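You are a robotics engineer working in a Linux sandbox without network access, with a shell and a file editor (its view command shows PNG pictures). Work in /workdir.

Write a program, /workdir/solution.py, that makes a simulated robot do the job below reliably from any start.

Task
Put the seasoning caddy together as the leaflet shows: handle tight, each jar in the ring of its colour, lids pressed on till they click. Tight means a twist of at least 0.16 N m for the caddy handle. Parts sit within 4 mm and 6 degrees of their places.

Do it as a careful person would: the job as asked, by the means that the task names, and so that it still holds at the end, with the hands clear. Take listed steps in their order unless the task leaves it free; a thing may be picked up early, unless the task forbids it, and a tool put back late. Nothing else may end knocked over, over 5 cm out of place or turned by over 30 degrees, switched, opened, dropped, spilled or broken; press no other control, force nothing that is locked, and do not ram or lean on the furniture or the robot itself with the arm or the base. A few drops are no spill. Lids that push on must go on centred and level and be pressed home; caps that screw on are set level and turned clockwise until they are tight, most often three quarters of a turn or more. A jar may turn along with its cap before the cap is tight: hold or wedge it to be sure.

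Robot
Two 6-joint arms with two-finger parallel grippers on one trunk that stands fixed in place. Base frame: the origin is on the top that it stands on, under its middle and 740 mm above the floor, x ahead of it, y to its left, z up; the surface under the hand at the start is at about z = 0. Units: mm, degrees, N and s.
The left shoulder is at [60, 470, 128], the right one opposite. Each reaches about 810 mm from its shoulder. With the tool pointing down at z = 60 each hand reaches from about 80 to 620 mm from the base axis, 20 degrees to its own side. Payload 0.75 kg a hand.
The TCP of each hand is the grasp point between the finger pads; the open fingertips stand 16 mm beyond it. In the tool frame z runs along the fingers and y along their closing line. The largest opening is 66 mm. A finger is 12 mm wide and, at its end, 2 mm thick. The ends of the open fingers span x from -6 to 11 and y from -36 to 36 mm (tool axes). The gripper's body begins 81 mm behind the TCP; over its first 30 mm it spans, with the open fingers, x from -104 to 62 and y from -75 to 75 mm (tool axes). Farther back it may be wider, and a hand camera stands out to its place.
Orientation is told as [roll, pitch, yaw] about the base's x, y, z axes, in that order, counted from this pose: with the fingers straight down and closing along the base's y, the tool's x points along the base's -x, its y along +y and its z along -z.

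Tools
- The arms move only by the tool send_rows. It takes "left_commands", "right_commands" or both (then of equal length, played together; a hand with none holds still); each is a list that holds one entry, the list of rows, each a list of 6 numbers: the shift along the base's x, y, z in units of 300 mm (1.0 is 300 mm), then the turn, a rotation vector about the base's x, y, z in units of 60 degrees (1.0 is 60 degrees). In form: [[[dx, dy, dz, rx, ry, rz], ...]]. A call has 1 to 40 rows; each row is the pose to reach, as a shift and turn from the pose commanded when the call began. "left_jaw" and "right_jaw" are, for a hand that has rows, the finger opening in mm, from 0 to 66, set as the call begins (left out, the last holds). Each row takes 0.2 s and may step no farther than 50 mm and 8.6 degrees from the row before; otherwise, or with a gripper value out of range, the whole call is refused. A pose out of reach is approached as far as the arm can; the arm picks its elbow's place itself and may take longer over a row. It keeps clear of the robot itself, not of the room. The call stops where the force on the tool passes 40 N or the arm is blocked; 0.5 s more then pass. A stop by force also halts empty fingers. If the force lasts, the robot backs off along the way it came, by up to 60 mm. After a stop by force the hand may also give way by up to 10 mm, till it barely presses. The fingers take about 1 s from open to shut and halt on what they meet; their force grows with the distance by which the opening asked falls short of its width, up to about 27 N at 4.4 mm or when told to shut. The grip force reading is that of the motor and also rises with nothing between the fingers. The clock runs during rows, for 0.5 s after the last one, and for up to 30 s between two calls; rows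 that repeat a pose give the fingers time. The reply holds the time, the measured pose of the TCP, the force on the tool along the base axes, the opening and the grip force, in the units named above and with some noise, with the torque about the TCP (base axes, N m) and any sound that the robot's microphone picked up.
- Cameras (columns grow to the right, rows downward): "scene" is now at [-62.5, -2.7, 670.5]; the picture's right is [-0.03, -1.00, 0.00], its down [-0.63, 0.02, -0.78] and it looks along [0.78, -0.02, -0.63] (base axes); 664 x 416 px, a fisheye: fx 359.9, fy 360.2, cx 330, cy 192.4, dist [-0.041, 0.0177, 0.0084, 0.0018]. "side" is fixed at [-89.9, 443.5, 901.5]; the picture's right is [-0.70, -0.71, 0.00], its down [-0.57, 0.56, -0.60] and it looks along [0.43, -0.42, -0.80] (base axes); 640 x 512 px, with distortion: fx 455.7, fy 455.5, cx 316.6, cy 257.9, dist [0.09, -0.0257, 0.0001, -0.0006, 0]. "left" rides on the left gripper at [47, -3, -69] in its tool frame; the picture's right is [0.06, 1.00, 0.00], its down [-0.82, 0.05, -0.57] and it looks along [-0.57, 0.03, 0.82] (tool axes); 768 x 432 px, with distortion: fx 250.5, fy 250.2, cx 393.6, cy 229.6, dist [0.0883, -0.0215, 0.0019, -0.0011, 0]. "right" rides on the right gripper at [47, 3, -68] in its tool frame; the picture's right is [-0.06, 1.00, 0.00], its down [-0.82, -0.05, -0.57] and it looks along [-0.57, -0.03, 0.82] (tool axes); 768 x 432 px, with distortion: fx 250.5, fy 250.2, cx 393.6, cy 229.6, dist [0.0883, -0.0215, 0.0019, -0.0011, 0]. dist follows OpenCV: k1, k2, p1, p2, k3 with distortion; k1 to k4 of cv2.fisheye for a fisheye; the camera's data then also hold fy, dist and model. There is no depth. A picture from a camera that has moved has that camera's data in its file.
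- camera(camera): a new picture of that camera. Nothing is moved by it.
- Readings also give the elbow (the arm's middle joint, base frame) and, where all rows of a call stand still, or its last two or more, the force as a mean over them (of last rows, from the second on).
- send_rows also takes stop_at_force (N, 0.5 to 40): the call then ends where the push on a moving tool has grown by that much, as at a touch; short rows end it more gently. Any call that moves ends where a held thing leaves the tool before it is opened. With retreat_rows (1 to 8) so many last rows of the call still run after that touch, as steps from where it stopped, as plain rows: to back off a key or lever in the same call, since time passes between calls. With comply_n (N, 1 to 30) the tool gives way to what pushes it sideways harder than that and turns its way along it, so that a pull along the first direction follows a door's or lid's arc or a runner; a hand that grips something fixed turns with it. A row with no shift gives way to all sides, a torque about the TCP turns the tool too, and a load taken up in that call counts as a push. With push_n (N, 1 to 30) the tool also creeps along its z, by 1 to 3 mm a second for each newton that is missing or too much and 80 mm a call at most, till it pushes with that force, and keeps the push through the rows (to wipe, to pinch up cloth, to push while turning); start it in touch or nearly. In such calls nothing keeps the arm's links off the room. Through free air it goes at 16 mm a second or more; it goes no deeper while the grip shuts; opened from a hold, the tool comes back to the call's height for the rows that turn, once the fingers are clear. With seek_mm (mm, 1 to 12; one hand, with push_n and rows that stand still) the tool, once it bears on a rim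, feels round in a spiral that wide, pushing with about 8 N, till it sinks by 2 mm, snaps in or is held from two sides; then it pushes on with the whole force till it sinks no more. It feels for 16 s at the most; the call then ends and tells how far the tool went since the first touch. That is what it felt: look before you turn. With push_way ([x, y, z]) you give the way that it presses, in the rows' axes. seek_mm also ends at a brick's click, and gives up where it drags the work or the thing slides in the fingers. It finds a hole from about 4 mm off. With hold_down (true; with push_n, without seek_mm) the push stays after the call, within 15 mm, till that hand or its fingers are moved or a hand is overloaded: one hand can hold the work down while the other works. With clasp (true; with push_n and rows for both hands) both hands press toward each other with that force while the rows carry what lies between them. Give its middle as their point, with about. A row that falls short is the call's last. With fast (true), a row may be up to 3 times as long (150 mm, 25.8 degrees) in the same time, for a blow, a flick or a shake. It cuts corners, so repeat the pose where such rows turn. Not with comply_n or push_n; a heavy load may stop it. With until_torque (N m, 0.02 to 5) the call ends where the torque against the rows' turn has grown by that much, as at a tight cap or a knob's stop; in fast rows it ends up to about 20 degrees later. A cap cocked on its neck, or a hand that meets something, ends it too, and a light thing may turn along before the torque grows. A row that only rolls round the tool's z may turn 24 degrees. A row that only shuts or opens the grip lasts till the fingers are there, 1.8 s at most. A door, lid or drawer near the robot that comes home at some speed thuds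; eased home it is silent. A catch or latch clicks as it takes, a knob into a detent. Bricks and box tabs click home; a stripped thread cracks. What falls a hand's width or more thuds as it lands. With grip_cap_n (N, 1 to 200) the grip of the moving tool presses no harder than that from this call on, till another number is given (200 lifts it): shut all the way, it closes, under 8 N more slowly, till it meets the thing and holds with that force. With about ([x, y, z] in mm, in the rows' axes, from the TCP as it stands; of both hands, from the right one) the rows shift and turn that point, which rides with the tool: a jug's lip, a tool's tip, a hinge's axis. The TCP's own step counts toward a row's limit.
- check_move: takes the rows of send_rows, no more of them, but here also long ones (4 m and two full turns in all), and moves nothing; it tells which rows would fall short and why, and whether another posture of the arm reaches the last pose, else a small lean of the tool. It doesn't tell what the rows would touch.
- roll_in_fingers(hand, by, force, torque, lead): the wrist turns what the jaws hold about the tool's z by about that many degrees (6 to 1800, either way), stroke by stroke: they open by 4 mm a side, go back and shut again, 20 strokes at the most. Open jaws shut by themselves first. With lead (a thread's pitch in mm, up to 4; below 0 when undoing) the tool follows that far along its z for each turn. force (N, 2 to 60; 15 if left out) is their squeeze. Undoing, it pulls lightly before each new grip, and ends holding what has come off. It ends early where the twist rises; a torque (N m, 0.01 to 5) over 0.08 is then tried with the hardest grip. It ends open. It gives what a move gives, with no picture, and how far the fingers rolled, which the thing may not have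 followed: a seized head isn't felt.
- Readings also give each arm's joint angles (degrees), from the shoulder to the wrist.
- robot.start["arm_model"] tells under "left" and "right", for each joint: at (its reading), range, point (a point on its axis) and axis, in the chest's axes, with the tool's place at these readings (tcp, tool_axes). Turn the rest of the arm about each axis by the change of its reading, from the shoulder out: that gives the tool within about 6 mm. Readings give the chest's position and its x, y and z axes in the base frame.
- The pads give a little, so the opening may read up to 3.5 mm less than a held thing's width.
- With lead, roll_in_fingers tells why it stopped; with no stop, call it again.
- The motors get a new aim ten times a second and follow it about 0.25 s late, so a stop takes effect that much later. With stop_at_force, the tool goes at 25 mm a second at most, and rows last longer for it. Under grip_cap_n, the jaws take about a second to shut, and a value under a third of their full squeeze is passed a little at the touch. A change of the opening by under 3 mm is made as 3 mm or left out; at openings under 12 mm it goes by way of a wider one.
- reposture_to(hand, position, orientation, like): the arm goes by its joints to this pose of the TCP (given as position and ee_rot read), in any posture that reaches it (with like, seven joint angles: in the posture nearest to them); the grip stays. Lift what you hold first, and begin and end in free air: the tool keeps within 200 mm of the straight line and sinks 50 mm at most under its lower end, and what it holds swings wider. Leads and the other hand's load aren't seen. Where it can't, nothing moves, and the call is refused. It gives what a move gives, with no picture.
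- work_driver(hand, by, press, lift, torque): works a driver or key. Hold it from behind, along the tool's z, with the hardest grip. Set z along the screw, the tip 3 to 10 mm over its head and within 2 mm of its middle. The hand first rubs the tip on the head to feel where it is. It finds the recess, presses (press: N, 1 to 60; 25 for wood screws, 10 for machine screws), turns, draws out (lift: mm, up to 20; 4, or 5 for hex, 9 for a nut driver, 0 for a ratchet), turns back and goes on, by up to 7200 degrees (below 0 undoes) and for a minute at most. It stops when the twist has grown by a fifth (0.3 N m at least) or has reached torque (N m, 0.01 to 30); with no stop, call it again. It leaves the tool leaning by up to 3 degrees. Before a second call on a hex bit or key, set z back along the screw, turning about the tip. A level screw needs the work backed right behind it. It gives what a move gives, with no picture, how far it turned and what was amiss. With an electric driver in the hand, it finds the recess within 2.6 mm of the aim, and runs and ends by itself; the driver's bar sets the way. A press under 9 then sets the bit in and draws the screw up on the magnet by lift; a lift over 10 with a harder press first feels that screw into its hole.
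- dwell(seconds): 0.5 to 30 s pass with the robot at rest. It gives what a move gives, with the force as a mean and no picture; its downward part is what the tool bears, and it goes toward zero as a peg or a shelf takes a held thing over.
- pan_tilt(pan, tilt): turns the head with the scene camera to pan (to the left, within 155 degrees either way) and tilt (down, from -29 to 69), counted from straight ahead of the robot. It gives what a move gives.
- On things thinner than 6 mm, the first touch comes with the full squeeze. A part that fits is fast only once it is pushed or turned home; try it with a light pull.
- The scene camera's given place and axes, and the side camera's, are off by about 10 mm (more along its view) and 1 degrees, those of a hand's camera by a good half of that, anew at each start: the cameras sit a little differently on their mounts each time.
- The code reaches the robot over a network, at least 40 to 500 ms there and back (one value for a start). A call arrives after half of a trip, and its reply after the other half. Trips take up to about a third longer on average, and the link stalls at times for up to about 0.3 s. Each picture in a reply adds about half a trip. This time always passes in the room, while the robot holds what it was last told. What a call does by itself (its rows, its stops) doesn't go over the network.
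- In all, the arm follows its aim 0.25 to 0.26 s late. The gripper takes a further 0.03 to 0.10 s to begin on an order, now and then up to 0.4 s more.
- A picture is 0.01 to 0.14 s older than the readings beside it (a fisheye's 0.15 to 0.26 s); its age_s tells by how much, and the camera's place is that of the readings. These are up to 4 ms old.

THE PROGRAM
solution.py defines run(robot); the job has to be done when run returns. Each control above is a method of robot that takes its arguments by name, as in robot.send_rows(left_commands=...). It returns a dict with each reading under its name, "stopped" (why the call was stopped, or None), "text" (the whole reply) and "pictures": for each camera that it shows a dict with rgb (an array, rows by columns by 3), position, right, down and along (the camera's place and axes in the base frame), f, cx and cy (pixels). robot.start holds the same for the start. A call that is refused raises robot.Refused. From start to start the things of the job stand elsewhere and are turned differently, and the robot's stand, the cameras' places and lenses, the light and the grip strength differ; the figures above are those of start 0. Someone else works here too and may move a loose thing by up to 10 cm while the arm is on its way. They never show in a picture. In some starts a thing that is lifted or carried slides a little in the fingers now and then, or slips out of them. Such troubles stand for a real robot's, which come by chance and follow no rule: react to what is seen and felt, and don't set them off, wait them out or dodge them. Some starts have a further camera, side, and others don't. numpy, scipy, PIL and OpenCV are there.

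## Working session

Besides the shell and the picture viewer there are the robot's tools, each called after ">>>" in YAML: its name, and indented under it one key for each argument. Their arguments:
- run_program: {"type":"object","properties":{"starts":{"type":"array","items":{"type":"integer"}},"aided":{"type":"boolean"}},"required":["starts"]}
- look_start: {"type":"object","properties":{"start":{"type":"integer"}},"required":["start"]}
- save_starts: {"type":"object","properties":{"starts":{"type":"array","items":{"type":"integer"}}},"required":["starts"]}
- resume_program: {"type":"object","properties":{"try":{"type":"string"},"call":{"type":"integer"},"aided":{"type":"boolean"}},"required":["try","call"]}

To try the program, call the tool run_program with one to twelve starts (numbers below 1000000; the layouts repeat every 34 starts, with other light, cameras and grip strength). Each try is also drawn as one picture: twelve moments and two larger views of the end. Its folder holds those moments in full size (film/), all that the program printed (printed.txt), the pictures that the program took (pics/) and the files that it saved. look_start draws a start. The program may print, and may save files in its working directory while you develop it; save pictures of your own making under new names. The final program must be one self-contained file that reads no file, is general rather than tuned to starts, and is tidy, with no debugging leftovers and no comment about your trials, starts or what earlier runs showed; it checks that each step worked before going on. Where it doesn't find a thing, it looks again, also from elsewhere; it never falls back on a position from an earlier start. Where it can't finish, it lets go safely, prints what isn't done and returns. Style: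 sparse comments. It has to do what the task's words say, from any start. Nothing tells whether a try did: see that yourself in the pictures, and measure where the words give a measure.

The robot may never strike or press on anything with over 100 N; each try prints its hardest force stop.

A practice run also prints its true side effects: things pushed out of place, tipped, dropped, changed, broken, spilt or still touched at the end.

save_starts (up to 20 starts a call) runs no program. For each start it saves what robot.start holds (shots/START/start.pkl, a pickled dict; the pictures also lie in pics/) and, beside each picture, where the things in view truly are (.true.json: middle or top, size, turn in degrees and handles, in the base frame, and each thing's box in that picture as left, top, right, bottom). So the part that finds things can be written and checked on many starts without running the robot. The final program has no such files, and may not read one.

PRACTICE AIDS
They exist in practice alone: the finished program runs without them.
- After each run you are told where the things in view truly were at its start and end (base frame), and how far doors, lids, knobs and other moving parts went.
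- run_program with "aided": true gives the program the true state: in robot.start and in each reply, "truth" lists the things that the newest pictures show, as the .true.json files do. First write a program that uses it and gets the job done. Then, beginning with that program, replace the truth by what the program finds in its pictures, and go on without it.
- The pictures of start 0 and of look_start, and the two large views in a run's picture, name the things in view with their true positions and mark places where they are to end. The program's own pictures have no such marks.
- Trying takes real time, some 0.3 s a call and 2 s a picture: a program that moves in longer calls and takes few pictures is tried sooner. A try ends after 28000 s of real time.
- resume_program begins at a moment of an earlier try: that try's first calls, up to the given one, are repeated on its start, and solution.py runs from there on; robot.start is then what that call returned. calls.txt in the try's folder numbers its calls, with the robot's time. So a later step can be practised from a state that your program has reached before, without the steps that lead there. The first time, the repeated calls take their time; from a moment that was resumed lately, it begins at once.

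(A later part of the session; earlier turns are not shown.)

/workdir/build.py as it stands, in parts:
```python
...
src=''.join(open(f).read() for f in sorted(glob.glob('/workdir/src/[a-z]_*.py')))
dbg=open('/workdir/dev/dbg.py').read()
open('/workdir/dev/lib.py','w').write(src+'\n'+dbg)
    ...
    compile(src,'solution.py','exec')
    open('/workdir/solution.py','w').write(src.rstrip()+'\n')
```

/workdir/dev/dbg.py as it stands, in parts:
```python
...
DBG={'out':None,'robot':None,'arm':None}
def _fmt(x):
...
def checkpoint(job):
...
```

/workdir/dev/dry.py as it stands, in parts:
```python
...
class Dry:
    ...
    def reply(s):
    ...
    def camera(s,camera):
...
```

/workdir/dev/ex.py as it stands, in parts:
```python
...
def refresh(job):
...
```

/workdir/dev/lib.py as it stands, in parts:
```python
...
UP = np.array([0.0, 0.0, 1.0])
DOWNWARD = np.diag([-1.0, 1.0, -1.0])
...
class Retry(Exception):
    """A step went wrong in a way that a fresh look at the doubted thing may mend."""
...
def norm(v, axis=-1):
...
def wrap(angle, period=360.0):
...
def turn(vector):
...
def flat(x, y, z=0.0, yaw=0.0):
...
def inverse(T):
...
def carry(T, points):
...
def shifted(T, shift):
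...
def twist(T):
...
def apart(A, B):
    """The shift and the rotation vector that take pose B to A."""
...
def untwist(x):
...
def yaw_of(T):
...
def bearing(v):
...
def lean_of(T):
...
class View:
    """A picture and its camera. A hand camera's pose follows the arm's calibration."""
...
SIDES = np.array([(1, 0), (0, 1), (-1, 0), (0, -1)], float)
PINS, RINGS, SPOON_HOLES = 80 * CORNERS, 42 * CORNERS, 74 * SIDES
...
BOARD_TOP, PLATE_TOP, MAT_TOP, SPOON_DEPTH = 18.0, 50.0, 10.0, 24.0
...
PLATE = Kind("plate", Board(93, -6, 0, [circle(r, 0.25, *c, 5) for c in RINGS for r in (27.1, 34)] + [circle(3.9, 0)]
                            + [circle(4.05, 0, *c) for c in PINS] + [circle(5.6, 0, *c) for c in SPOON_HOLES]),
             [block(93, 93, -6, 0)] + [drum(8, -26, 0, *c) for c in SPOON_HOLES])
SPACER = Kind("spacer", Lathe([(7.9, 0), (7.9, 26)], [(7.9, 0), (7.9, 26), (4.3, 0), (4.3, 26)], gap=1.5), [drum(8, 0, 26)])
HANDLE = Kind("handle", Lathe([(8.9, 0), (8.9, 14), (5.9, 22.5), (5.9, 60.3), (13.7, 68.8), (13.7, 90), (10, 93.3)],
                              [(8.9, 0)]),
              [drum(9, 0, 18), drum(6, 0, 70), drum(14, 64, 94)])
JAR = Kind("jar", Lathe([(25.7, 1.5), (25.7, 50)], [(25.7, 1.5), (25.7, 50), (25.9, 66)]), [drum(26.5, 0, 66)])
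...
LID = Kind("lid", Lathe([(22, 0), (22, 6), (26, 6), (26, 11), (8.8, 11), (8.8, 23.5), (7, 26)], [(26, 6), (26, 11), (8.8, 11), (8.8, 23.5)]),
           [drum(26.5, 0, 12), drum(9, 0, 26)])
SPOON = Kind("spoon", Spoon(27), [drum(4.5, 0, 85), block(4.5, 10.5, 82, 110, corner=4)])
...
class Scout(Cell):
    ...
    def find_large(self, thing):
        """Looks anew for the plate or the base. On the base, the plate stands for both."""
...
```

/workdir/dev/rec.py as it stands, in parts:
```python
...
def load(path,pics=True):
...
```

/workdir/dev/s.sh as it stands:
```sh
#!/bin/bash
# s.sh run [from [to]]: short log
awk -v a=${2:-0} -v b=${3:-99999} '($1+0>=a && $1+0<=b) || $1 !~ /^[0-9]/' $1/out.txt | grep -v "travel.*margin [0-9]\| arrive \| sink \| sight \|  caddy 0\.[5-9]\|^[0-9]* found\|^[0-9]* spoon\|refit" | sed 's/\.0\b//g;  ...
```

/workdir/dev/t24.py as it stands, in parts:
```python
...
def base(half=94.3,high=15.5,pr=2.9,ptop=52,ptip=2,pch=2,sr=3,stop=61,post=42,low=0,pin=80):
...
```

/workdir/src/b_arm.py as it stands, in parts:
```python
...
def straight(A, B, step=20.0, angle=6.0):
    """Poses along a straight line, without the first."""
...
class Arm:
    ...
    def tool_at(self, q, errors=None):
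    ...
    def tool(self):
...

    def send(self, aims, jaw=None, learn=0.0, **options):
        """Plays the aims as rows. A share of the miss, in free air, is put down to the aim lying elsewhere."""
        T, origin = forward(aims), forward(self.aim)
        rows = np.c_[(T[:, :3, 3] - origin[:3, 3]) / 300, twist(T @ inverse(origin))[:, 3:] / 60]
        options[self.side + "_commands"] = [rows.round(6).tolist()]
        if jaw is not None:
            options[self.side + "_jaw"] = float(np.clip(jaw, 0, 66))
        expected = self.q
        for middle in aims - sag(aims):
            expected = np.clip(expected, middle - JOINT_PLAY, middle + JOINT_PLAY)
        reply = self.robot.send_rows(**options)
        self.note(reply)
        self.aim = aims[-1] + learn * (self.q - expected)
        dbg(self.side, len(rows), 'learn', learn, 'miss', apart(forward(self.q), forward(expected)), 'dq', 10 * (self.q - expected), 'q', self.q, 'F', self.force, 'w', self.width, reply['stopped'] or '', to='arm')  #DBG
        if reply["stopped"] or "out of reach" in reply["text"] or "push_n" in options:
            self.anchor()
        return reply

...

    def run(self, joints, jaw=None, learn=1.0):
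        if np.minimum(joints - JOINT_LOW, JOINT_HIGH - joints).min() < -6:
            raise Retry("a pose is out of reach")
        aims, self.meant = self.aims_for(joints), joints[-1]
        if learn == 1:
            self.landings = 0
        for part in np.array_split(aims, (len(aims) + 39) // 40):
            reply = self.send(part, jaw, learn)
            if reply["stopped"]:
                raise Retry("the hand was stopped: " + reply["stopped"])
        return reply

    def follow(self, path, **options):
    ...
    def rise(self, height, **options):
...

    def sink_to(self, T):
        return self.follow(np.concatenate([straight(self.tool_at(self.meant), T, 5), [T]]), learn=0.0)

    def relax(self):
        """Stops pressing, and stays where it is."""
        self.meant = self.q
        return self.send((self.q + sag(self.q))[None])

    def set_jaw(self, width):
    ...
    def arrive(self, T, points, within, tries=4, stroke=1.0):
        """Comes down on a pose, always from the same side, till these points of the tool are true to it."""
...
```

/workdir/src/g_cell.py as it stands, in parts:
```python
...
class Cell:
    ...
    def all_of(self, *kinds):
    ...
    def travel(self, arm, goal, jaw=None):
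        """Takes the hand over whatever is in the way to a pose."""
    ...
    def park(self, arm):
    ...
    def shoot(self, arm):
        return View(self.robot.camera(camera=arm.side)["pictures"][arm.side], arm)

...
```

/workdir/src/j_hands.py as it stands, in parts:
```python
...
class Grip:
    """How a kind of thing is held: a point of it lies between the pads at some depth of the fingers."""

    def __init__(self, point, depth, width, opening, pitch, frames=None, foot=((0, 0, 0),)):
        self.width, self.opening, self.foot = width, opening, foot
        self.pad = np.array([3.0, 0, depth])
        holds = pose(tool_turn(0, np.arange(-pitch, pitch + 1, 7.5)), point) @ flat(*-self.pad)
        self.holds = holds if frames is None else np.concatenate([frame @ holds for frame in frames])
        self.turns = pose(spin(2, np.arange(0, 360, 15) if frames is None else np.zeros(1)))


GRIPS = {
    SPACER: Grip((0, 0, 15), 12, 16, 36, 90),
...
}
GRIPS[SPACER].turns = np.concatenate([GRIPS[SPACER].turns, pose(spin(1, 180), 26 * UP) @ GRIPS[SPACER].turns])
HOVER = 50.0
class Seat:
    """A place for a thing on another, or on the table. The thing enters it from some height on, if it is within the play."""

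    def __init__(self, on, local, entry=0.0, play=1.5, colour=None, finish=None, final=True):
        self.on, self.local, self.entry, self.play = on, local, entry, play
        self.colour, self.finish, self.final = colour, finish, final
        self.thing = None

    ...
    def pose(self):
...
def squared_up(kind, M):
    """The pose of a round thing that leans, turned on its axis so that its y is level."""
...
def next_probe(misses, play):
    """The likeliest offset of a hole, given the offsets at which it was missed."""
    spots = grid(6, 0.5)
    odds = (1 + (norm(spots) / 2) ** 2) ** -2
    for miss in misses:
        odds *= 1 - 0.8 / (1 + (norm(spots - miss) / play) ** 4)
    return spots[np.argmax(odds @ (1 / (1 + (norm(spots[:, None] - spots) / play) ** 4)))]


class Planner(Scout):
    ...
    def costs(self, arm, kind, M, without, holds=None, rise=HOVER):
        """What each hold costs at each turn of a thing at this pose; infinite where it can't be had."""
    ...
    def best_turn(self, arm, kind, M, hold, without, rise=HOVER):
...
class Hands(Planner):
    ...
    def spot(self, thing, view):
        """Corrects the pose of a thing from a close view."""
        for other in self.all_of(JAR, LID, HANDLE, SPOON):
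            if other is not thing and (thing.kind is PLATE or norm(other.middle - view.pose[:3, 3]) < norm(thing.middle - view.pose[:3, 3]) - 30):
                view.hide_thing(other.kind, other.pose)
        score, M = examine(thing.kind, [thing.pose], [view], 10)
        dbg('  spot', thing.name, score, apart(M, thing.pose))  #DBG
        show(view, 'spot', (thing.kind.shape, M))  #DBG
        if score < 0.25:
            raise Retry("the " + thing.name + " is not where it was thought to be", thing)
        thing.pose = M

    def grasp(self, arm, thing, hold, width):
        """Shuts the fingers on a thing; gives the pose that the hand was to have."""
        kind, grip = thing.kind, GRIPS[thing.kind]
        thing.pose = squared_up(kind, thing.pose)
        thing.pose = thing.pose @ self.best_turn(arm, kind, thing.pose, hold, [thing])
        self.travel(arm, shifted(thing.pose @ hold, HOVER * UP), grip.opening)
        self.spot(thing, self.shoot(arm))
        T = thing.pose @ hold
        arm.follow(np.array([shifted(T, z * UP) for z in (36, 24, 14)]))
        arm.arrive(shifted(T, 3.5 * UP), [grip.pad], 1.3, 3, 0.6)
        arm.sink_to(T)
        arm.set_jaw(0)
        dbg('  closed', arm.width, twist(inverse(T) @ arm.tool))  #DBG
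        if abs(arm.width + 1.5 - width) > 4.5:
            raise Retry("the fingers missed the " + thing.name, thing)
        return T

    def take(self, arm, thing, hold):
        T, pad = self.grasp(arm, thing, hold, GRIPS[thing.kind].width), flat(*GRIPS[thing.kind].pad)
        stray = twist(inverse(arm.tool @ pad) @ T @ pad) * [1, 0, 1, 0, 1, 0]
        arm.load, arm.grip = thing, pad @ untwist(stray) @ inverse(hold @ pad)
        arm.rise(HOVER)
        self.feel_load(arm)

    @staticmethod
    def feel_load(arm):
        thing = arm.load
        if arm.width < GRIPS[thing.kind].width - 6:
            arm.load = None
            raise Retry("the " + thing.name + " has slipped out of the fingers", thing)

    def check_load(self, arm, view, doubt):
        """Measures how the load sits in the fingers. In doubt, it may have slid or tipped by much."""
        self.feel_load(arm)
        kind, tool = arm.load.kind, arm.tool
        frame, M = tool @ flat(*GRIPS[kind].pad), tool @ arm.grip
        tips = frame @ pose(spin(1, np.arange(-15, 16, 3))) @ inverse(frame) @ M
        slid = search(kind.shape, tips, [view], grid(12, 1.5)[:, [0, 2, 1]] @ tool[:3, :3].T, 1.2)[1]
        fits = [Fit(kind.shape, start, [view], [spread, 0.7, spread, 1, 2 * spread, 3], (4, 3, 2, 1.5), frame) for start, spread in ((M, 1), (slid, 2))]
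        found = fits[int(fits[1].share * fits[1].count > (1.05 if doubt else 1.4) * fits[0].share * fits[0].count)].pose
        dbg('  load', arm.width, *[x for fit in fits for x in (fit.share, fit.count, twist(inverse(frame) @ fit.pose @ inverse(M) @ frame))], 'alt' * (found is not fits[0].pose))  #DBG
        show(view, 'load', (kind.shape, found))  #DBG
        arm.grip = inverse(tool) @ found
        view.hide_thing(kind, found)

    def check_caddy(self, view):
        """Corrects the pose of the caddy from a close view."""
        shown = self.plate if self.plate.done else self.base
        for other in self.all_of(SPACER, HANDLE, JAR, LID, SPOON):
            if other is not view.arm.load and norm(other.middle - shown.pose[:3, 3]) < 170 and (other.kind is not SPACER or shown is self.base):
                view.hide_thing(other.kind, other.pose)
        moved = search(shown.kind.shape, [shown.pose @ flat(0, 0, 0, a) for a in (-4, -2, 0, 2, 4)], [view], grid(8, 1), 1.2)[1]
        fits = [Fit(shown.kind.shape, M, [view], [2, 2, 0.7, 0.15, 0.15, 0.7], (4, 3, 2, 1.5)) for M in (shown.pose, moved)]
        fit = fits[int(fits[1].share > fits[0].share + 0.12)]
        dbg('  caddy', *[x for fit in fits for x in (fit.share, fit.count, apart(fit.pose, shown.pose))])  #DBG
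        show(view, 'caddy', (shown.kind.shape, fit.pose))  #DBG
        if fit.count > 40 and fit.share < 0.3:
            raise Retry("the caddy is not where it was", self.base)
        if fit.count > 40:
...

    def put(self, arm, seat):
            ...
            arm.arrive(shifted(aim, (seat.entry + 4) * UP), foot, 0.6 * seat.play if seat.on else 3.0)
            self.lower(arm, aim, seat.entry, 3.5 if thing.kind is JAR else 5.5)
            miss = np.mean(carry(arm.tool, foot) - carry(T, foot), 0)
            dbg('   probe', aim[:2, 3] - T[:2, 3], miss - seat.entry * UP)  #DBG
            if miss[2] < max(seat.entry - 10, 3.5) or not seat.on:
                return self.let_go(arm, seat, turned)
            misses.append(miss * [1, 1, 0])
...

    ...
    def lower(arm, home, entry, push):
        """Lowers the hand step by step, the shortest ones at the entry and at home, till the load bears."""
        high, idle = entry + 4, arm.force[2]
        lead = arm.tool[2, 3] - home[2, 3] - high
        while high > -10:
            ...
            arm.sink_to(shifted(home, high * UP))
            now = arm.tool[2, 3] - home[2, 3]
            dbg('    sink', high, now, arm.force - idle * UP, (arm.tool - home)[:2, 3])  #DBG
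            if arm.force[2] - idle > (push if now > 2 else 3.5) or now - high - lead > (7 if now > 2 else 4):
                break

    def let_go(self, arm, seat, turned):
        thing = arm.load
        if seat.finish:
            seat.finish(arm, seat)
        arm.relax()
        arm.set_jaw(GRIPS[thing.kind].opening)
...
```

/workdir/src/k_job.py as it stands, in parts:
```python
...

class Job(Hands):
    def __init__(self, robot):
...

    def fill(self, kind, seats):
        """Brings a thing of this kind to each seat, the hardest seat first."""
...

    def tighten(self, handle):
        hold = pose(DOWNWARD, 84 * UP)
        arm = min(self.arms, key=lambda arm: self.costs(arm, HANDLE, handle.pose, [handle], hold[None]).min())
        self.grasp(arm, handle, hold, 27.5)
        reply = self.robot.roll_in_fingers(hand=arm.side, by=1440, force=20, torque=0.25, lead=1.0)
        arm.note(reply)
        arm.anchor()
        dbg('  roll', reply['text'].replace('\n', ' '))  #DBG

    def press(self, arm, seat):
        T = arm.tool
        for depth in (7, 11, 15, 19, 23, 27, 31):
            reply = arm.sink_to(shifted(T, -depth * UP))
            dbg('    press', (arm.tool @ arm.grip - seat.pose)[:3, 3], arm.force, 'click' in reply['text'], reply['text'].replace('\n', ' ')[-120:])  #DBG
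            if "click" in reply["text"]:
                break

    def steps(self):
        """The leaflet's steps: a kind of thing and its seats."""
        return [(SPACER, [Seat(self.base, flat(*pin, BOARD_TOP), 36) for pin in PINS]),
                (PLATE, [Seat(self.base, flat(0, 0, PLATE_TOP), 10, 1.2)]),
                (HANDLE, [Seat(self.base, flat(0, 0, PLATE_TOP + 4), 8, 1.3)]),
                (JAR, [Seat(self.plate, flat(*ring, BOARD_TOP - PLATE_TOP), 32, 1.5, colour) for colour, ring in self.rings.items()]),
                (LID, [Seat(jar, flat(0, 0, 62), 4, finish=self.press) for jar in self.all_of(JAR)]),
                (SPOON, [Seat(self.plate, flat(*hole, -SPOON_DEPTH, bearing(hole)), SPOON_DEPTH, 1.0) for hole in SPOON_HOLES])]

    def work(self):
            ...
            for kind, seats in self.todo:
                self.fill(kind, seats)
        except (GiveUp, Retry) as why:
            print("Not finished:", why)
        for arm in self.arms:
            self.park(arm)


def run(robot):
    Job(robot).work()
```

```bash
cd /workdir && W=230 dev/s.sh runs/021_start5 | sed "s/'name': //g; s/'centre': //g; s/'foot_top_z': //g"
```

```text
247 spot handle 0.40 [-1.7 3.6 0.1 0 0 0]
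251 closed 26.10 [0.2 0.1 1.8 0.2 0 0]
255 turn -90.49 [300 -132 134] [-2.8 -2.6 -0.3] [22 2 13] 26.40 None []
256 turn -30.52 [302 -133 134] [2.9 2.2 1.5] [-9 27 15] 26.40 None []
257 turn 29.42 [303 -136 134] [2.9 0.4 0.3] [33 11 7] 26.40 None []
258 turn 89.10 [303 -138 134] [1.5 -1.3 6] [9 1 12] 26.40 None []
259 turn 149.37 [299 -136 133] [-0.7 -1.7 6.3] [-6 19 16] 26.40 None []
260 TRUTH [{'caddy base', [299, -129, 31], 'yaw': -91, 'tilt': 0, [0, 62]}, {'caddy handle', [299, -129, 100], 'yaw': 179, 'tilt': 0, [53, 147]}]
264 turn -90.74 [301 -134 134] [0.1 -1.9 3.4] [31 -17 10] 26.40 None []
265 turn -30.40 [299 -135 134] [-0.8 -3.4 1] [3 23 12] 26.40 None []
266 turn 29.24 [298 -133 133] [-0.8 -1.3 5.3] [3 30 9] 26.40 None []
267 turn 89.17 [298 -132 133] [-1.2 -1.3 0] [-3 14 7] 26.40 None []
268 turn 149.37 [299 -133 133] [1.7 1.3 2.4] [-6 39 15] 26.40 None []
269 TRUTH [{'caddy base', [299, -131, 31], 'yaw': -92, 'tilt': 0, [0, 62]}, {'caddy handle', [299, -130, 99], 'yaw': -120, 'tilt': 0, [52, 146]}]
273 turn -90.68 [300 -135 133] [-3.1 -3.6 0] [32 -21 16] 26.40 None []
274 turn -30.60 [299 -134 133] [-2.6 -3.3 0.1] [11 19 11] 26.40 None []
275 turn 29.21 [298 -134 133] [-1.1 -1.3 0.8] [14 18 13] 26.40 None []
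276 turn 89.60 [299 -132 133] [1.3 0.9 0.6] [-4 20 7] 26.40 None []
277 turn 149.25 [299 -133 133] [-2.4 -2.4 0] [6 6 10] 26.40 None []
278 TRUTH [{'caddy base', [299, -130, 31], 'yaw': -93, 'tilt': 0, [0, 62]}, {'caddy handle', [299, -130, 99], 'yaw': -59, 'tilt': 0, [52, 146]}]
282 turn -90.85 [300 -134 133] [0.6 1.3 3.8] [6 -14 16] 26.40 None []
283 turn -30.86 [299 -135 132] [1.4 0.7 4.6] [-7 21 13] 26.40 None []
284 turn 29.27 [299 -134 132] [-1.1 -0.3 0.1] [18 17 10] 26.40 None []
285 turn 89.42 [298 -133 132] [-0.4 -0.6 0.3] [15 10 9] 26.40 None []
286 turn 149.51 [299 -133 132] [1.1 2.1 0.8] [-1 34 7] 26.40 None []
287 TRUTH [{'caddy base', [299, -130, 31], 'yaw': -93, 'tilt': 0, [0, 62]}, {'caddy handle', [299, -130, 98], 'yaw': 2, 'tilt': 0, [51, 145]}]
291 turn -90.87 [300 -134 133] [-1.3 -3.8 -0.8] [28 -13 10] 26.40 None []
292 turn -30.60 [299 -135 132] [-0.5 -1.5 0.7] [-5 24 18] 26.40 None []
293 turn 29.32 [299 -134 132] [-2.9 -3.5 0.7] [15 13 11] 26.40 None []
294 turn 89.63 [299 -134 132] [-0.2 0.7 0.7] [4 11 9] 26.40 None []
295 turn 148.63 [299 -133 133] [-0.5 -0.5 0.2] [4 -1 41] 26.40 None []
296 TRUTH [{'caddy base', [299, -130, 31], 'yaw': -93, 'tilt': 0, [0, 62]}, {'caddy handle', [299, -130, 97], 'yaw': 96, 'tilt': 0, [50, 144]}]
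300 turn -137.91 [300 -134 133] [-1.7 -0.9 -0.4] [9 -14 -29] 26.40 stopped in row 4 (right hand): the torque grew by the amount asked; the commanded pose is now the measured one []
301 TRUTH [{'caddy base', [299, -130, 31], 'yaw': -93, 'tilt': 0, [0, 62]}, {'caddy handle', [299, -130, 97], 'yaw': 96, 'tilt': 0, [50, 144]}]
302 more -136.62 [300 -134 133] [0.7 2.1 1.2] [0 11 45] 26.40 None []
303 more -133.82 [300 -134 133] [1.7 1.1 0.9] [5 1 44] 26.40 None []
304 more -130.64 [300 -134 133] [0.5 -1.2 0] [2 1 32] 26.40 None []
305 more -127.47 [300 -134 133] [2.8 1.8 0.8] [-11 0 28] 26.40 None []
306 more -124.48 [300 -134 133] [1.3 -0.2 -0.8] [10 0 28] 26.40 None []
307 more -121.79 [300 -134 133] [-2.8 -3.3 -0.3] [19 -8 37] 26.40 None []
308 TRUTH [{'caddy base', [299, -130, 31], 'yaw': -93, 'tilt': 0, [0, 62]}, {'caddy handle', [299, -130, 97], 'yaw': 95, 'tilt': 0, [50, 144]}]
310 mem 120 cpu 0.86
```

```bash
cd /workdir
python3 - <<'E'
def sub(f,a,b,n=1):
    s=open(f).read(); assert a in s,(f,a); open(f,'w').write(s.replace(a,b,n))
def cut(f,a,b,new):
    s=open(f).read(); i=s.index(a); j=s.index(b,i) if b else len(s); open(f,'w').write(s[:i]+new+s[j:])
f='src/b_arm.py'
sub(f,"    def relax(self):",'''    def roll_to(self, angle):
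        """Turns the last joint alone; gives the torque against a clockwise turn."""
        path = np.linspace(self.meant, np.r_[self.meant[:5], angle], int(abs(angle - self.meant[5]) / 8.1) + 2)
        return self.run(path[1:], learn=0.0)[self.side + "_wrist_torque"][2]

    def relax(self):''')
f='src/g_cell.py'
sub(f,'''        return View(self.robot.camera(camera=arm.side)["pictures"][arm.side], arm)''','''        reply = self.robot.camera(camera=arm.side)
        DBG['truth'] = reply.get('truth')  #DBG
        return View(reply["pictures"][arm.side], arm)''')
f='src/j_hands.py'
sub(f,"depth, width, opening, pitch, frames=None","depth, width, opening, pitches, frames=None")
sub(f,"np.arange(-pitch, pitch + 1, 7.5))","np.array(pitches, float))")
cut(f,"GRIPS = {","GRIPS[SPACER].turns",'''STEEP, FLAT = np.arange(-30, 31, 7.5), np.r_[np.arange(-90, -37, 7.5), np.arange(37.5, 91, 7.5)]
GRIPS = {
    SPACER: Grip((0, 0, 15), 12, 16, 36, np.r_[STEEP, FLAT]),
    HANDLE: Grip((0, 0, 32), 12, 12, 46, FLAT),
    JAR: Grip((0, 0, 52), 8, 52, 66, STEEP),
    LID: Grip((0, 0, 19.5), 11.5, 17.6, 40, STEEP),
    SPOON: Grip((0, 0, 85), 8, 9, 30, STEEP, [flat(0, 0, 0, a) for a in (90, -90)]),
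    PLATE: Grip((0, 0, -3), 10, 30, 52, STEEP, [flat(*42 * side, 0, bearing(side) + a) for side in SIDES for a in (0, 180)], np.c_[PINS, np.zeros(4)]),
}
''')
sub(f,"odds *= 1 - 0.8 /","odds *= 1 - 0.9 /")
cut(f,"    def grasp(","    @staticmethod\n    def feel_load",'''    def reach_for(self, arm, thing, hold):
        """Brings the open fingers around a thing; gives the pose that the hand is to have."""
        kind, grip = thing.kind, GRIPS[thing.kind]
        thing.pose = squared_up(kind, thing.pose)
        thing.pose = thing.pose @ self.best_turn(arm, kind, thing.pose, hold, [thing])
        self.travel(arm, shifted(thing.pose @ hold, HOVER * UP), grip.opening)
        self.spot(thing, self.shoot(arm))
        T = thing.pose @ hold
        arm.follow(np.array([shifted(T, z * UP) for z in (36, 24, 14)]))
        arm.arrive(shifted(T, 3.5 * UP), [grip.pad], 1.3, 3, 0.6)
        arm.sink_to(T)
        return T

    @staticmethod
    def shut(arm, thing, width):
        arm.set_jaw(0)
        if abs(arm.width + 1.5 - width) > 4.5:
            raise Retry("the fingers missed the " + thing.name, thing)

    def take(self, arm, thing, hold):
        T, pad = self.reach_for(arm, thing, hold), flat(*GRIPS[thing.kind].pad)
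        self.shut(arm, thing, GRIPS[thing.kind].width)
        dbg('  closed', arm.width, twist(inverse(T) @ arm.tool))  #DBG
        stray = twist(inverse(arm.tool @ pad) @ T @ pad) * [1, 0, 1, 0, 1, 0]
        arm.load, arm.grip = thing, pad @ untwist(stray) @ inverse(hold @ pad)
        arm.rise(HOVER)
        self.feel_load(arm)

''')
sub(f,"(1.05 if doubt else 1.4)","(1.25 if doubt else 1.5)")
sub(f,"'alt' * (found is not fits[0].pose))","'alt' * (found is not fits[0].pose), versus(kind, found))")
sub(f,"apart(fit.pose, shown.pose))])  #DBG","apart(fit.pose, shown.pose))], versus(shown.kind, fit.pose))  #DBG")
sub(f,"score, apart(M, thing.pose))  #DBG","score, apart(M, thing.pose), versus(thing.kind, M))  #DBG")
cut(f,"            self.lower(arm, aim","            if miss[2] <",'''            touch = self.lower(arm, aim, seat.entry, 3.5 if thing.kind is JAR else 5.5)
            miss = np.mean(carry(touch, foot) - carry(T, foot), 0)
            dbg('   probe', aim[:2, 3] - T[:2, 3], miss - seat.entry * UP)  #DBG
''')
sub(f,'''the shortest ones at the entry and at home, till the load bears."""
        high, idle = entry + 4, arm.force[2]''','''gently at the entry and at home, till the load bears; gives the pose of the first touch."""
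        high, idle, poses = entry + 4, arm.force[2], []''')
sub(f,'''            now = arm.tool[2, 3] - home[2, 3]
''','''            now = arm.tool[2, 3] - home[2, 3]
            poses.append(arm.tool)
''')
sub(f,'''(7 if now > 2 else 4):
                break
''','''(7 if now > 2 else 4):
                break
        return next(T for T in poses if T[2, 3] < poses[-1][2, 3] + 1)
''')
f='src/k_job.py'
cut(f,"    def tighten","    def press",'''    def tighten(self, handle):
        """Screws the handle down stroke by stroke, bearing on it so that the base stays, till the twist is high."""
        hold = pose(DOWNWARD, 86 * UP)
        arm = min(self.arms, key=lambda arm: self.costs(arm, HANDLE, handle.pose, [handle], hold[None]).min())
        self.reach_for(arm, handle, hold)
        arm.roll_to(-160)
        friction, twists = np.mean([arm.roll_to(angle) for angle in (-156, -152, -148, -144)]), [0.0]
        for stroke in range(9):
            self.shut(arm, handle, 27.5)
            arm.sink_to(shifted(arm.tool_at(arm.meant), -4 * UP))
            while arm.meant[5] < 130 and twists[-1] < TIGHT:
                if arm.roll_to(arm.meant[5] + 24) - friction > 0.8 * TIGHT:
                    twists.append(np.mean([arm.roll_to(arm.meant[5] + 3) for _ in range(4)]) - friction)
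                    dbg('  twist', stroke, arm.q[5], friction, twists[-1])  #DBG
            arm.set_jaw(46)
            if twists[-1] >= TIGHT:
                break
            arm.sink_to(shifted(arm.tool_at(arm.meant), 3.3 * UP))
            arm.roll_to(-144)
        arm.rise(HOVER)
        handle.pose = self.base.pose @ flat(0, 0, PLATE_TOP)
        self.check_caddy(self.shoot(arm))
        return twists[-1]

''')
sub(f,"class Job(Hands):","TIGHT = 0.18  # N m, with a margin\n\n\nclass Job(Hands):")
sub(f,"                self.fill(kind, seats)\n","                self.fill(kind, seats)\n                if kind is HANDLE:\n                    self.tighten(seats[0].thing)\n")
s=open('dev/dbg.py').read()
s+='''TNAME={'base':'caddy base','plate':'holder plate','spacer':'spacer','handle':'handle','jar':' jar','lid':'lid','spoon':'spoon'}
def versus(kind,M):
    t=DBG.get('truth')
    if not t: return ''
    t=t['things'] if isinstance(t,dict) else t
    c=carry(M,[0,0,(kind.low[2]+kind.high[2])/2]); t=[x for x in t if x['name'].endswith(TNAME[kind.name])]
    if not t: return 'T?'
    x=min(t,key=lambda x:norm(c-x['centre']))
    return 'T'+_fmt(c-x['centre'])+f" tilt {lean_of(M):.0f}/{x['tilt']}"+(f" yaw {wrap(yaw_of(M)-x['yaw'],90):.1f}" if kind.name in('base','plate','spoon') else '')
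'''
open('dev/dbg.py','w').write(s)
E
cat dev/ex.py > dev/e8.py; cat >> dev/e8.py <<'E'
def experiment(job,robot):
    job.all_of(HANDLE)[0].pose=job.base.pose@flat(0,0,50)
    job.find_large(job.plate); refresh(job)
    for k in (3,4,5): job.fill(*job.todo[k])
    checkpoint(job)
    for a in job.arms: job.park(a)
E
tail -1 runs/021_start5/calls.txt; ls runs/021_start5/*.pkl; python3 build.py dbg runs/021_start5/ck_310.pkl dev/e8.py
```

```text
310 677.3 s send_rows
runs/021_start5/ck_310.pkl
runs/021_start5/log.pkl
```

>>> resume_program:
  try: "021_start5"
  call: 310
  aided: true

```text
start 5: the program ran to its end; ended at 946 s after 176 calls; force stops 2, the hardest at 61 N; side effects: caddy lid is still touched; picture: runs/022_start5/film.png
truly, at the start (base frame, mm): caddy base middle [300.0, -130.0, 31.0], turned -90.0 degrees; brass spacer middle [167.0, 232.0, 13.0], turned -54.0 degrees; brass spacer middle [440.0, 229.0, 23.0], turned -114.0 degrees; brass spacer middle [515.0, 274.0, 13.0], turned -156.0 degrees; brass spacer middle [331.0, 305.0, 13.0], turned 80.0 degrees; jar holder plate middle [325.0, 110.0, 23.0], turned -90.0 degrees; chilli flake jar middle [446.0, -231.0, 38.0], turned -152.0 degrees; seasoning spoon middle [420.0, -310.0, 65.0], turned -90.0 degrees; sugar jar middle [288.0, -382.0, 43.0], turned 77.0 degrees; seasoning spoon middle [420.0, -380.0, 65.0], turned -90.0 degrees; peanut jar middle [340.0, -456.0, 43.0], turned -90.0 degrees; seasoning spoon middle [420.0, -450.0, 65.0], turned -90.0 degrees; green chilli jar middle [268.0, -603.0, 33.0], turned 141.0 degrees; seasoning spoon middle [420.0, -520.0, 65.0], turned -90.0 degrees; caddy handle middle [492.0, 149.0, 12.0], turned 141.0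 degrees; jar lid middle [251.0, -463.0, 23.0], turned 5.0 degrees
truly, at the end (base frame, mm): caddy base middle [215.0, -111.0, 31.0], turned -106.0 degrees; brass spacer middle [116.0, -166.0, 31.0], turned 96.0 degrees; brass spacer middle [314.0, -55.0, 31.0], turned 38.0 degrees; jar holder plate middle [216.0, -112.0, 37.0], turned -106.0 degrees; chilli flake jar middle [187.0, -59.0, 51.0], turned -141.0 degrees; seasoning spoon middle [420.0, -310.0, 65.0], turned -90.0 degrees; sugar jar middle [162.0, -139.0, 55.0], turned -15.0 degrees; seasoning spoon middle [420.0, -380.0, 65.0], turned -90.0 degrees; peanut jar middle [269.0, -82.0, 51.0], turned 29.0 degrees; seasoning spoon middle [420.0, -450.0, 65.0], turned -90.0 degrees; green chilli jar middle [244.0, -163.0, 51.0], turned -133.0 degrees; seasoning spoon middle [420.0, -520.0, 65.0], turned -90.0 degrees; caddy handle middle [215.0, -111.0, 97.0], turned 82.0 degrees; jar lid middle [157.0, -136.0, 94.0], turned 52.0 degrees; jar lid middle [250.0, -326.0, 23.0], turned 29.0 degrees; jar lid middle [187.0, -59.0, 91.0], turned 47.0 degrees
 File "solution.py", line 282, in run
    raise Retry("the hand was stopped: " + reply["stopped"])
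<run_path>.Retry: the hand was stopped: stopped in row 8 (right hand): the force on the tool passed its limit at 61 N (the readings are from after the stop); the commanded pose is now the measured one
```

```bash
cd /workdir && W=190 dev/s.sh runs/022_start5 | grep -v closed | head -90
```

```text
316 find_large plate 0.69 [-2.8 -1.6 0 0 0 -4.9]
316 plan jar [445 -236 38.3] 12.31 right hold 3 cost 0.20 0.02 0.00 to [261 -90.7 17.8] 0.00 True
318 spot jar 0.68 [2.4 -1.4 -0.2 -2.2 -1.6 3.9] T[-0.2 -5.4 -0.2] tilt 14/14
325 load 51.60 0.51 114 [0.5 -0.3 -0.1 -0.4 0.4 -0.3] 0.43 122 [-7.5 -0.5 10.9 -0.4 -6.5 0.2] T[1.3 -3.8 1] tilt 0/0
336 probe [0 0] [-0.8 0.6 -30.9]
340 spot jar 0.82 [-1.1 0.5 0.6 0 0 -0.1] T[0.8 -3.9 0.1] tilt 0/0
340 PUT jar True 723.40
340 plan jar [267 -604 32.5] 4.43 right hold 4 cost 0.05 0.02 0.00 to [340 -179 17.5] 0.00 True
342 spot jar 0.64 [-5.1 -3.9 0.1 -3.3 3 0.8] T[-4.8 -2.8 -0.3] tilt 0/0
349 load 51.90 0.48 124 [0.3 -0.2 -0.7 -0.1 0.1 0] 0.48 142 [-7.1 -0.3 3.5 -0.1 9 0.8] T[0.5 -4.7 0.2] tilt 0/0
358 probe [0 0] [-1 0.7 -31.4]
362 spot jar 0.73 [-0.9 0.5 0.5 0 0 0] T[-0.3 -5 0.3] tilt 0/0
362 PUT jar True 760.00
362 plan jar [337 -460 42.8] 0.71 right hold 4 cost 0.00 0.00 0.00 to [344 -95.7 17.7] 0.00 True
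364 spot jar 0.64 [-0.1 0.2 0.5 0.6 0.4 0] T[-3.2 -4.4 0.3] tilt 0/0
372 load 51.60 0.39 123 [0.2 -0.1 0.2 0 0.2 0] 0.39 124 [0.1 0 0.3 0 0.2 0] T[0.4 -4.6 0.6] tilt 0/0
381 probe [0 0] [-0.9 -0.7 -30.6]
385 spot jar 0.66 [-0.5 -0.4 0.5 0 0 -0.1] T[0.7 -4.2 0.2] tilt 0/0
385 PUT jar True 796.70
385 plan jar [286 -386 42.5] 0.44 right hold 4 cost 0.00 0.00 0.00 to [255 -175 17.7] 0.00 True
387 spot jar 0.75 [0.1 0.4 0.7 0.4 0.2 0] T[-2.3 -3.7 0.1] tilt 0/0
395 load 51.90 0.52 125 [-0.4 -0.2 0 0.1 0 -0.1] 0.51 125 [-0.4 -0.2 0 0.1 0 -0.1] T[0 -3.7 0.3] tilt 0/0
406 probe [0 0] [-0.2 -1 -31.7]
410 spot jar 0.77 [0.1 -0.3 0.1 0 0 0.1] T[0.1 -2.7 -0.3] tilt 0/0
410 PUT jar True 833.70
410 plan lid [173 -596 13.2] 0.21 right hold 4 cost 0.00 0.00 0.00 to [344 -96 80.1] 0.00 True
412 spot lid 0.73 [-0.1 -0.3 1 0.2 0.1 0.2] T[-5.1 -2.1 1.2] tilt 0/0
419 load 17.10 0.60 87 [0.2 -0.3 0.3 0 1.4 0.1] 0.61 87 [0.2 -0.3 0.3 0 1.5 0.1] T[1.1 -5.7 1.9] tilt 2/1
426 probe [0 0] [0.8 0.4 -3.7]
427 press [1.9 2 0.2] [4.4 3.7 5.7] False on: [0.1, 0, 128.1] chest axes: [[1, 0, 0.0001], [0, 1, 0], [-0.0001, 0, 1]] head pan, tilt: [0.1, 57.9]
428 press [2 2.2 -0.1] [0.7 -1.4 13.2] False on: [0.1, 0, 128.1] chest axes: [[1, 0, 0.0002], [0, 1, 0], [-0.0002, 0, 1]] head pan, tilt: [0.1, 57.9]
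429 press [2.3 2.4 -0.2] [-1.3 -2.1 18.4] False on: [0.1, 0, 128.1] chest axes: [[1, 0, 0.0002], [0, 1, 0], [-0.0002, 0, 1]] head pan, tilt: [0.1, 57.9]
430 press [2.8 3.2 -3] [-0.6 -2.2 17.2] False on: [0.1, 0, 128.1] chest axes: [[1, 0, 0.0002], [0, 1, 0], [-0.0002, 0, 1]] head pan, tilt: [0.1, 57.9]
431 press [2.5 3.1 -5] [-1.7 -3.3 20.9] False 0, 128.1] chest axes: [[1, 0, 0.0002], [0, 1, 0], [-0.0002, 0, 1]] head pan, tilt: [0.1, 57.9] heard: snap
432 press [2.8 3.3 -5.3] [-2.4 -4.9 26.2] False 1, 0, 128.1] chest axes: [[1, 0, 0.0003], [0, 1, -0.0001], [-0.0003, 0.0001, 1]] head pan, tilt: [0.1, 57.9]
433 press [2.9 3.4 -5.4] [-3.7 -5 29.7] False 1, 0, 128.1] chest axes: [[1, 0, 0.0003], [0, 1, -0.0001], [-0.0003, 0.0001, 1]] head pan, tilt: [0.1, 57.9]
437 spot lid 0.63 [1.6 0.8 0.2 0 0 0.1] T[0.8 -5.4 2.3] tilt 0/0
437 PUT lid True 875.10
437 plan lid [154 -264 13.5] 0.93 right hold 4 cost 0.00 0.00 0.00 to [260 -90.3 80.3] 0.00 True
439 spot lid 0.65 [0.2 0 0.7 0.9 -0.3 -0.1] T[-96.3 61.9 -8.8] tilt 0/0
446 load 17.40 0.60 83 [0.4 -0.4 -1 -0.2 1 0.1] 0.57 84 [0.4 -0.3 -1.1 0 1.2 0] T[1.2 -4.4 2.1] tilt 1/0
452 probe [0 0] [0.2 0.2 -2.9]
453 press [0.3 0.5 1] [0.2 0.1 12.3] False on: [0.1, 0, 128.1] chest axes: [[1, 0, 0.0001], [0, 1, 0], [-0.0001, 0, 1]] head pan, tilt: [0.1, 57.9]
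454 press [1 1.7 0.9] [0.5 -1.6 17.2] False on: [0.1, 0, 128.1] chest axes: [[1, 0, 0.0001], [0, 1, 0], [-0.0001, 0, 1]] head pan, tilt: [0.1, 57.9]
455 press [0.8 1.1 -0.1] [-0.9 -3.4 18.7] False 0, 128.1] chest axes: [[1, 0, 0.0001], [0, 1, 0], [-0.0001, 0, 1]] head pan, tilt: [0.1, 57.9] heard: snap
456 press [1.1 1.7 -1.6] [-0.1 -3.2 20.4] False on: [0.1, 0, 128.1] chest axes: [[1, 0, 0.0002], [0, 1, 0], [-0.0002, 0, 1]] head pan, tilt: [0.1, 57.9]
457 press [1.3 2.3 -2.8] [-2.4 -5.8 25.5] False 1, 0, 128.1] chest axes: [[1, 0, 0.0002], [0, 1, -0.0001], [-0.0002, 0.0001, 1]] head pan, tilt: [0.1, 57.9]
458 press [1.3 2.5 -3] [-2.3 -8.3 31.8] False 1, 0, 128.1] chest axes: [[1, 0, 0.0003], [0, 1, -0.0001], [-0.0003, 0.0001, 1]] head pan, tilt: [0.1, 57.9]
459 press [1.4 2.5 -3.3] [-3.6 -7.8 36.2] False 1, 0, 128.1] chest axes: [[1, 0, 0.0003], [0, 1, -0.0001], [-0.0003, 0.0001, 1]] head pan, tilt: [0.1, 57.9]
463 spot lid 0.65 [1 0 0.3 0 0 0.1] T[0.9 -4.1 2.6] tilt 0/0
463 PUT lid True 910.50
463 plan lid [247 -466 23.6] 0.99 right hold 4 cost 0.00 0.00 0.00 to [256 -175 79.8] 0.00 True
465 spot lid 0.73 [0 -0.8 1.1 0.7 0.7 0] T[-3.7 -3.7 1.7] tilt 0/0
473 load 17.40 0.69 85 [-0.3 -0.1 -0.3 0.2 0.7 0] 0.68 85 [-0.3 -0.1 -0.2 0.2 0.8 0] T[0.7 -4 2] tilt 1/0
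478 probe [0 0] [-0.2 0 -1.6]
479 press [0.1 1.1 1.7] [0 -0.4 14.3] False 1, 0, 128.1] chest axes: [[1, 0, 0.0001], [0, 1, -0.0001], [-0.0001, 0.0001, 1]] head pan, tilt: [0.1, 57.9]
480 press [0.4 2.2 1.6] [-0.9 -2.6 18.6] False 1, 0, 128.1] chest axes: [[1, 0, 0.0002], [0, 1, -0.0001], [-0.0002, 0.0001, 1]] head pan, tilt: [0.1, 57.9]
481 press [0.5 2.4 -0.4] [-1.4 -3.2 19.3] False 1] chest axes: [[1, 0, 0.0002], [0, 1, -0.0001], [-0.0002, 0.0001, 1]] head pan, tilt: [0.1, 57.9] heard: snap
482 press [1 2.9 -2.2] [-3.6 -5.4 21.6] False 1, 0, 128.1] chest axes: [[1, 0, 0.0002], [0, 1, -0.0001], [-0.0002, 0.0001, 1]] head pan, tilt: [0.1, 57.9]
483 press [1.4 3.2 -2.9] [-2.6 -4.5 30.8] False 1, 0, 128.1] chest axes: [[1, 0, 0.0003], [0, 1, -0.0002], [-0.0003, 0.0002, 1]] head pan, tilt: [0.1, 57.9]
484 press [1.7 3.2 -3.3] [-3 -7.8 37.4] False 1, 0, 128.1] chest axes: [[1, 0, 0.0003], [0, 1, -0.0002], [-0.0003, 0.0002, 1]] head pan, tilt: [0.1, 57.9]
485 RETRY the hand was stopped: stopped in row 2 (right hand): the force on the tool passed its limit at 47 N (the readings are from after the stop); the commanded pose is now the measured o
486 Traceback (most recent call last):
 File "solution.py", line 1546, in fill
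 self.put(arm, stop)
 ~~~~~~~~^^^^^^^^^^^
 File "solution.py", line 1489, in put
 return self.let_go(arm, seat, turned)
 ~~~~~~~~~~~^^^^^^^^^^^^^^^^^^^
 File "solution.py", line 1512, in let_go
 seat.finish(arm, seat)
 ~~~~~~~~~~~^^^^^^^^^^^
 File "solution.py", line 1618, in press
 reply = arm.sink_to(shifted(T, -depth * UP))
 File "solution.py", line 293, in sink_to
 return self.follow(np.concatenate([straight(self.tool_at(self.meant), T, 5), [T]]), learn=0)
 ~~~~~~~~~~~^^^^^^^^^^^^^^^^^^^^^^^^^^^^^^^^^^^^^^^^^^^^^^^^^^^^^^^^^^^^^^^^^^^^^^^^^^^^
 File "solution.py", line 286, in follow
 return self.run(self.joints(path), **options)
 ~~~~~~~~^^^^^^^^^^^^^^^^^^^^^^^^^^^^^^
 File "solution.py", line 282, in run
 raise Retry("the hand was stopped: " + reply["stopped"])
<run_path>.Retry: the hand was stopped: stopped in row 2 (right hand): the force on the tool passed its limit at 47 N (the readings are from after the stop); the commanded pose is now the me

During handling of the above exception, another exception occurred:

Traceback (most recent call last):
 File "solution.py", line 1708, in run
 if 'experiment' in globals(): experiment(job,robot)
 ~~~~~~~~~~^^^^^^^^^^^
```

```bash
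cd /workdir
python3 - <<'E'
import sys; sys.path.insert(0,'dev')
from rec import load
for n,name,k,r in load('runs/022_start5',False):
    if n==431: print([x for x in r if not x.startswith(('left','right'))], r.get('heard'))
def sub(f,a,b,n=1):
    s=open(f).read(); assert a in s,(f,a); open(f,'w').write(s.replace(a,b,n))
def cut(f,a,b,new):
    s=open(f).read(); i=s.index(a); j=s.index(b,i) if b else len(s); open(f,'w').write(s[:i]+new+s[j:])
f='src/b_arm.py'
sub(f,"def run(self, joints, jaw=None, learn=1.0):","def run(self, joints, jaw=None, learn=1.0, pressing=False):")
sub(f,'''            if reply["stopped"]:
                raise''','''            if reply["stopped"] and not pressing:
                raise''')
sub(f,'''    def sink_to(self, T):
        return self.follow(np.concatenate([straight(self.tool_at(self.meant), T, 5), [T]]), learn=0.0)
''','''    def sink_to(self, T, **options):
        return self.follow(np.concatenate([straight(self.tool_at(self.meant), T, 5), [T]]), learn=0.0, **options)

    def sink(self, depth, **options):
        return self.sink_to(shifted(self.tool_at(self.meant), -depth * UP), **options)
''')
sub(f,"def send(self, aims, jaw=None, learn=0.0, **options):","def send(self, aims, jaw=None, learn=0.0):")
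sub(f,'''options[self.side + "_commands"] = [rows.round(6).tolist()]''','''options = {self.side + "_commands": [rows.round(6).tolist()]}''')
sub(f,''' or "push_n" in options:''',":")
f='src/k_job.py'
sub(f,"arm.sink_to(shifted(arm.tool_at(arm.meant), -4 * UP))","arm.sink(4)")
sub(f,"arm.sink_to(shifted(arm.tool_at(arm.meant), 3.3 * UP))","arm.sink(-3.3)")
cut(f,"    def press","    def steps","")
sub(f,"Seat(jar, flat(0, 0, 62), 4, finish=self.press)","Seat(jar, flat(0, 0, 63), 3.5)")
f='src/j_hands.py'
sub(f,"colour=None, finish=None, final=True","colour=None, final=True")
sub(f,"self.colour, self.finish, self.final = colour, finish, final\n        self.thing = None","self.colour, self.final, self.thing = colour, final, None")
sub(f,'''        if seat.finish:
            seat.finish(arm, seat)
''','')
sub(f,'''            if miss[2] < max(seat.entry - 10, 3.5) or not seat.on:
''','''            if not seat.on or miss[2] < max(seat.entry - 10, 3.5) and (thing.kind is not LID or self.press(arm)):
''')
sub(f,'''    def let_go(''','''    @staticmethod
    def press(arm):
        """Presses ever harder; tells whether something has clicked in."""
        for _ in range(16):
            reply = arm.sink(3, pressing=True)
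            dbg('    press', arm.tool[:3, 3], arm.force)  #DBG
            if "snap" in reply["text"] or "click" in reply["text"]:
                dbg('   snap', arm.force)  #DBG
                return True
            if reply["stopped"] or norm(arm.force) > 33:
                break
        return False

    def let_go(''')
E
sed -i 's/ arrive \\| sink / arrive \\| press \\| sink /' dev/s.sh
cat dev/ex.py > dev/e8.py; cat >> dev/e8.py <<'E'
def experiment(job,robot):
    refresh(job)
    for k in (4,5): job.fill(*job.todo[k])
    checkpoint(job)
    for a in job.arms: job.park(a)
E
python3 build.py dbg runs/022_start5/ck_463.pkl dev/e8.py; python3 - <<'E'
import re
s=open('/workdir/solution.py').read()
s=s.replace("def run(robot):\n    import traceback","Job.press_=None\ndef run(robot):\n    import traceback")
open('/workdir/solution.py','w').write(s)
E
```

```text
['stopped', 'text', 'clock', 'chest position', 'chest axes', 'head pan, tilt', 'heard', 'truth', 'pictures'] snap
```

>>> resume_program:
  try: "022_start5"
  call: 463
  aided: true

```text
start 5: the program ran to its end; ended at 1512 s after 394 calls; force stops 0; side effects: caddy spoon is still touched; picture: runs/023_start5/film.png
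truly, at the start (base frame, mm): caddy base middle [300.0, -130.0, 31.0], turned -90.0 degrees; brass spacer middle [167.0, 232.0, 13.0], turned -54.0 degrees; brass spacer middle [440.0, 229.0, 23.0], turned -114.0 degrees; brass spacer middle [515.0, 274.0, 13.0], turned -156.0 degrees; brass spacer middle [331.0, 305.0, 13.0], turned 80.0 degrees; jar holder plate middle [325.0, 110.0, 23.0], turned -90.0 degrees; chilli flake jar middle [446.0, -231.0, 38.0], turned -152.0 degrees; seasoning spoon middle [420.0, -310.0, 65.0], turned -90.0 degrees; sugar jar middle [288.0, -382.0, 43.0], turned 77.0 degrees; seasoning spoon middle [420.0, -380.0, 65.0], turned -90.0 degrees; peanut jar middle [340.0, -456.0, 43.0], turned -90.0 degrees; seasoning spoon middle [420.0, -450.0, 65.0], turned -90.0 degrees; green chilli jar middle [268.0, -603.0, 33.0], turned 141.0 degrees; seasoning spoon middle [420.0, -520.0, 65.0], turned -90.0 degrees; caddy handle middle [492.0, 149.0, 12.0], turned 141.0 degrees; jar lid middle [251.0, -463.0, 23.0], turned 5.0 degrees
truly, at the end (base frame, mm): caddy base middle [299.0, -130.0, 31.0], turned -93.0 degrees; brass spacer middle [223.0, -46.0, 31.0], turned -156.0 degrees; brass spacer middle [382.0, -53.0, 31.0], turned 51.0 degrees; jar holder plate middle [300.0, -131.0, 37.0], turned -93.0 degrees; chilli flake jar middle [260.0, -86.0, 51.0], turned -128.0 degrees; seasoning spoon middle [374.0, -135.0, 73.0], turned 50.0 degrees; sugar jar middle [257.0, -170.0, 51.0], turned -17.0 degrees; seasoning spoon middle [239.0, -139.0, 128.0], turned -61.0 degrees; peanut jar middle [345.0, -90.0, 51.0], turned 43.0 degrees; seasoning spoon middle [295.0, -205.0, 73.0], turned -1.0 degrees; green chilli jar middle [339.0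, -174.0, 51.0], turned -120.0 degrees; seasoning spoon middle [421.0, -155.0, 5.0], turned 174.0 degrees; caddy handle middle [299.0, -130.0, 97.0], turned 95.0 degrees; jar lid middle [257.0, -170.0, 91.0], turned 46.0 degrees; jar lid middle [339.0, -174.0, 91.0], turned 86.0 degrees; jar lid middle [260.0, -86.0, 91.0], turned 60.0 degrees
sts)])
    ~~~~~~~~^^^^^^^^^^^^^^^^^^^^^^^^^^^^^^
  File "solution.py", line 1483, in put
    self.check_caddy(view)
    ~~~~~~~~~~~~~~~~^^^^^^
  File "solution.py", line 1469, in check_caddy
    raise Retry("the caddy is not where it was", self.base)
<run_path>.Retry: the caddy is not where it was
```

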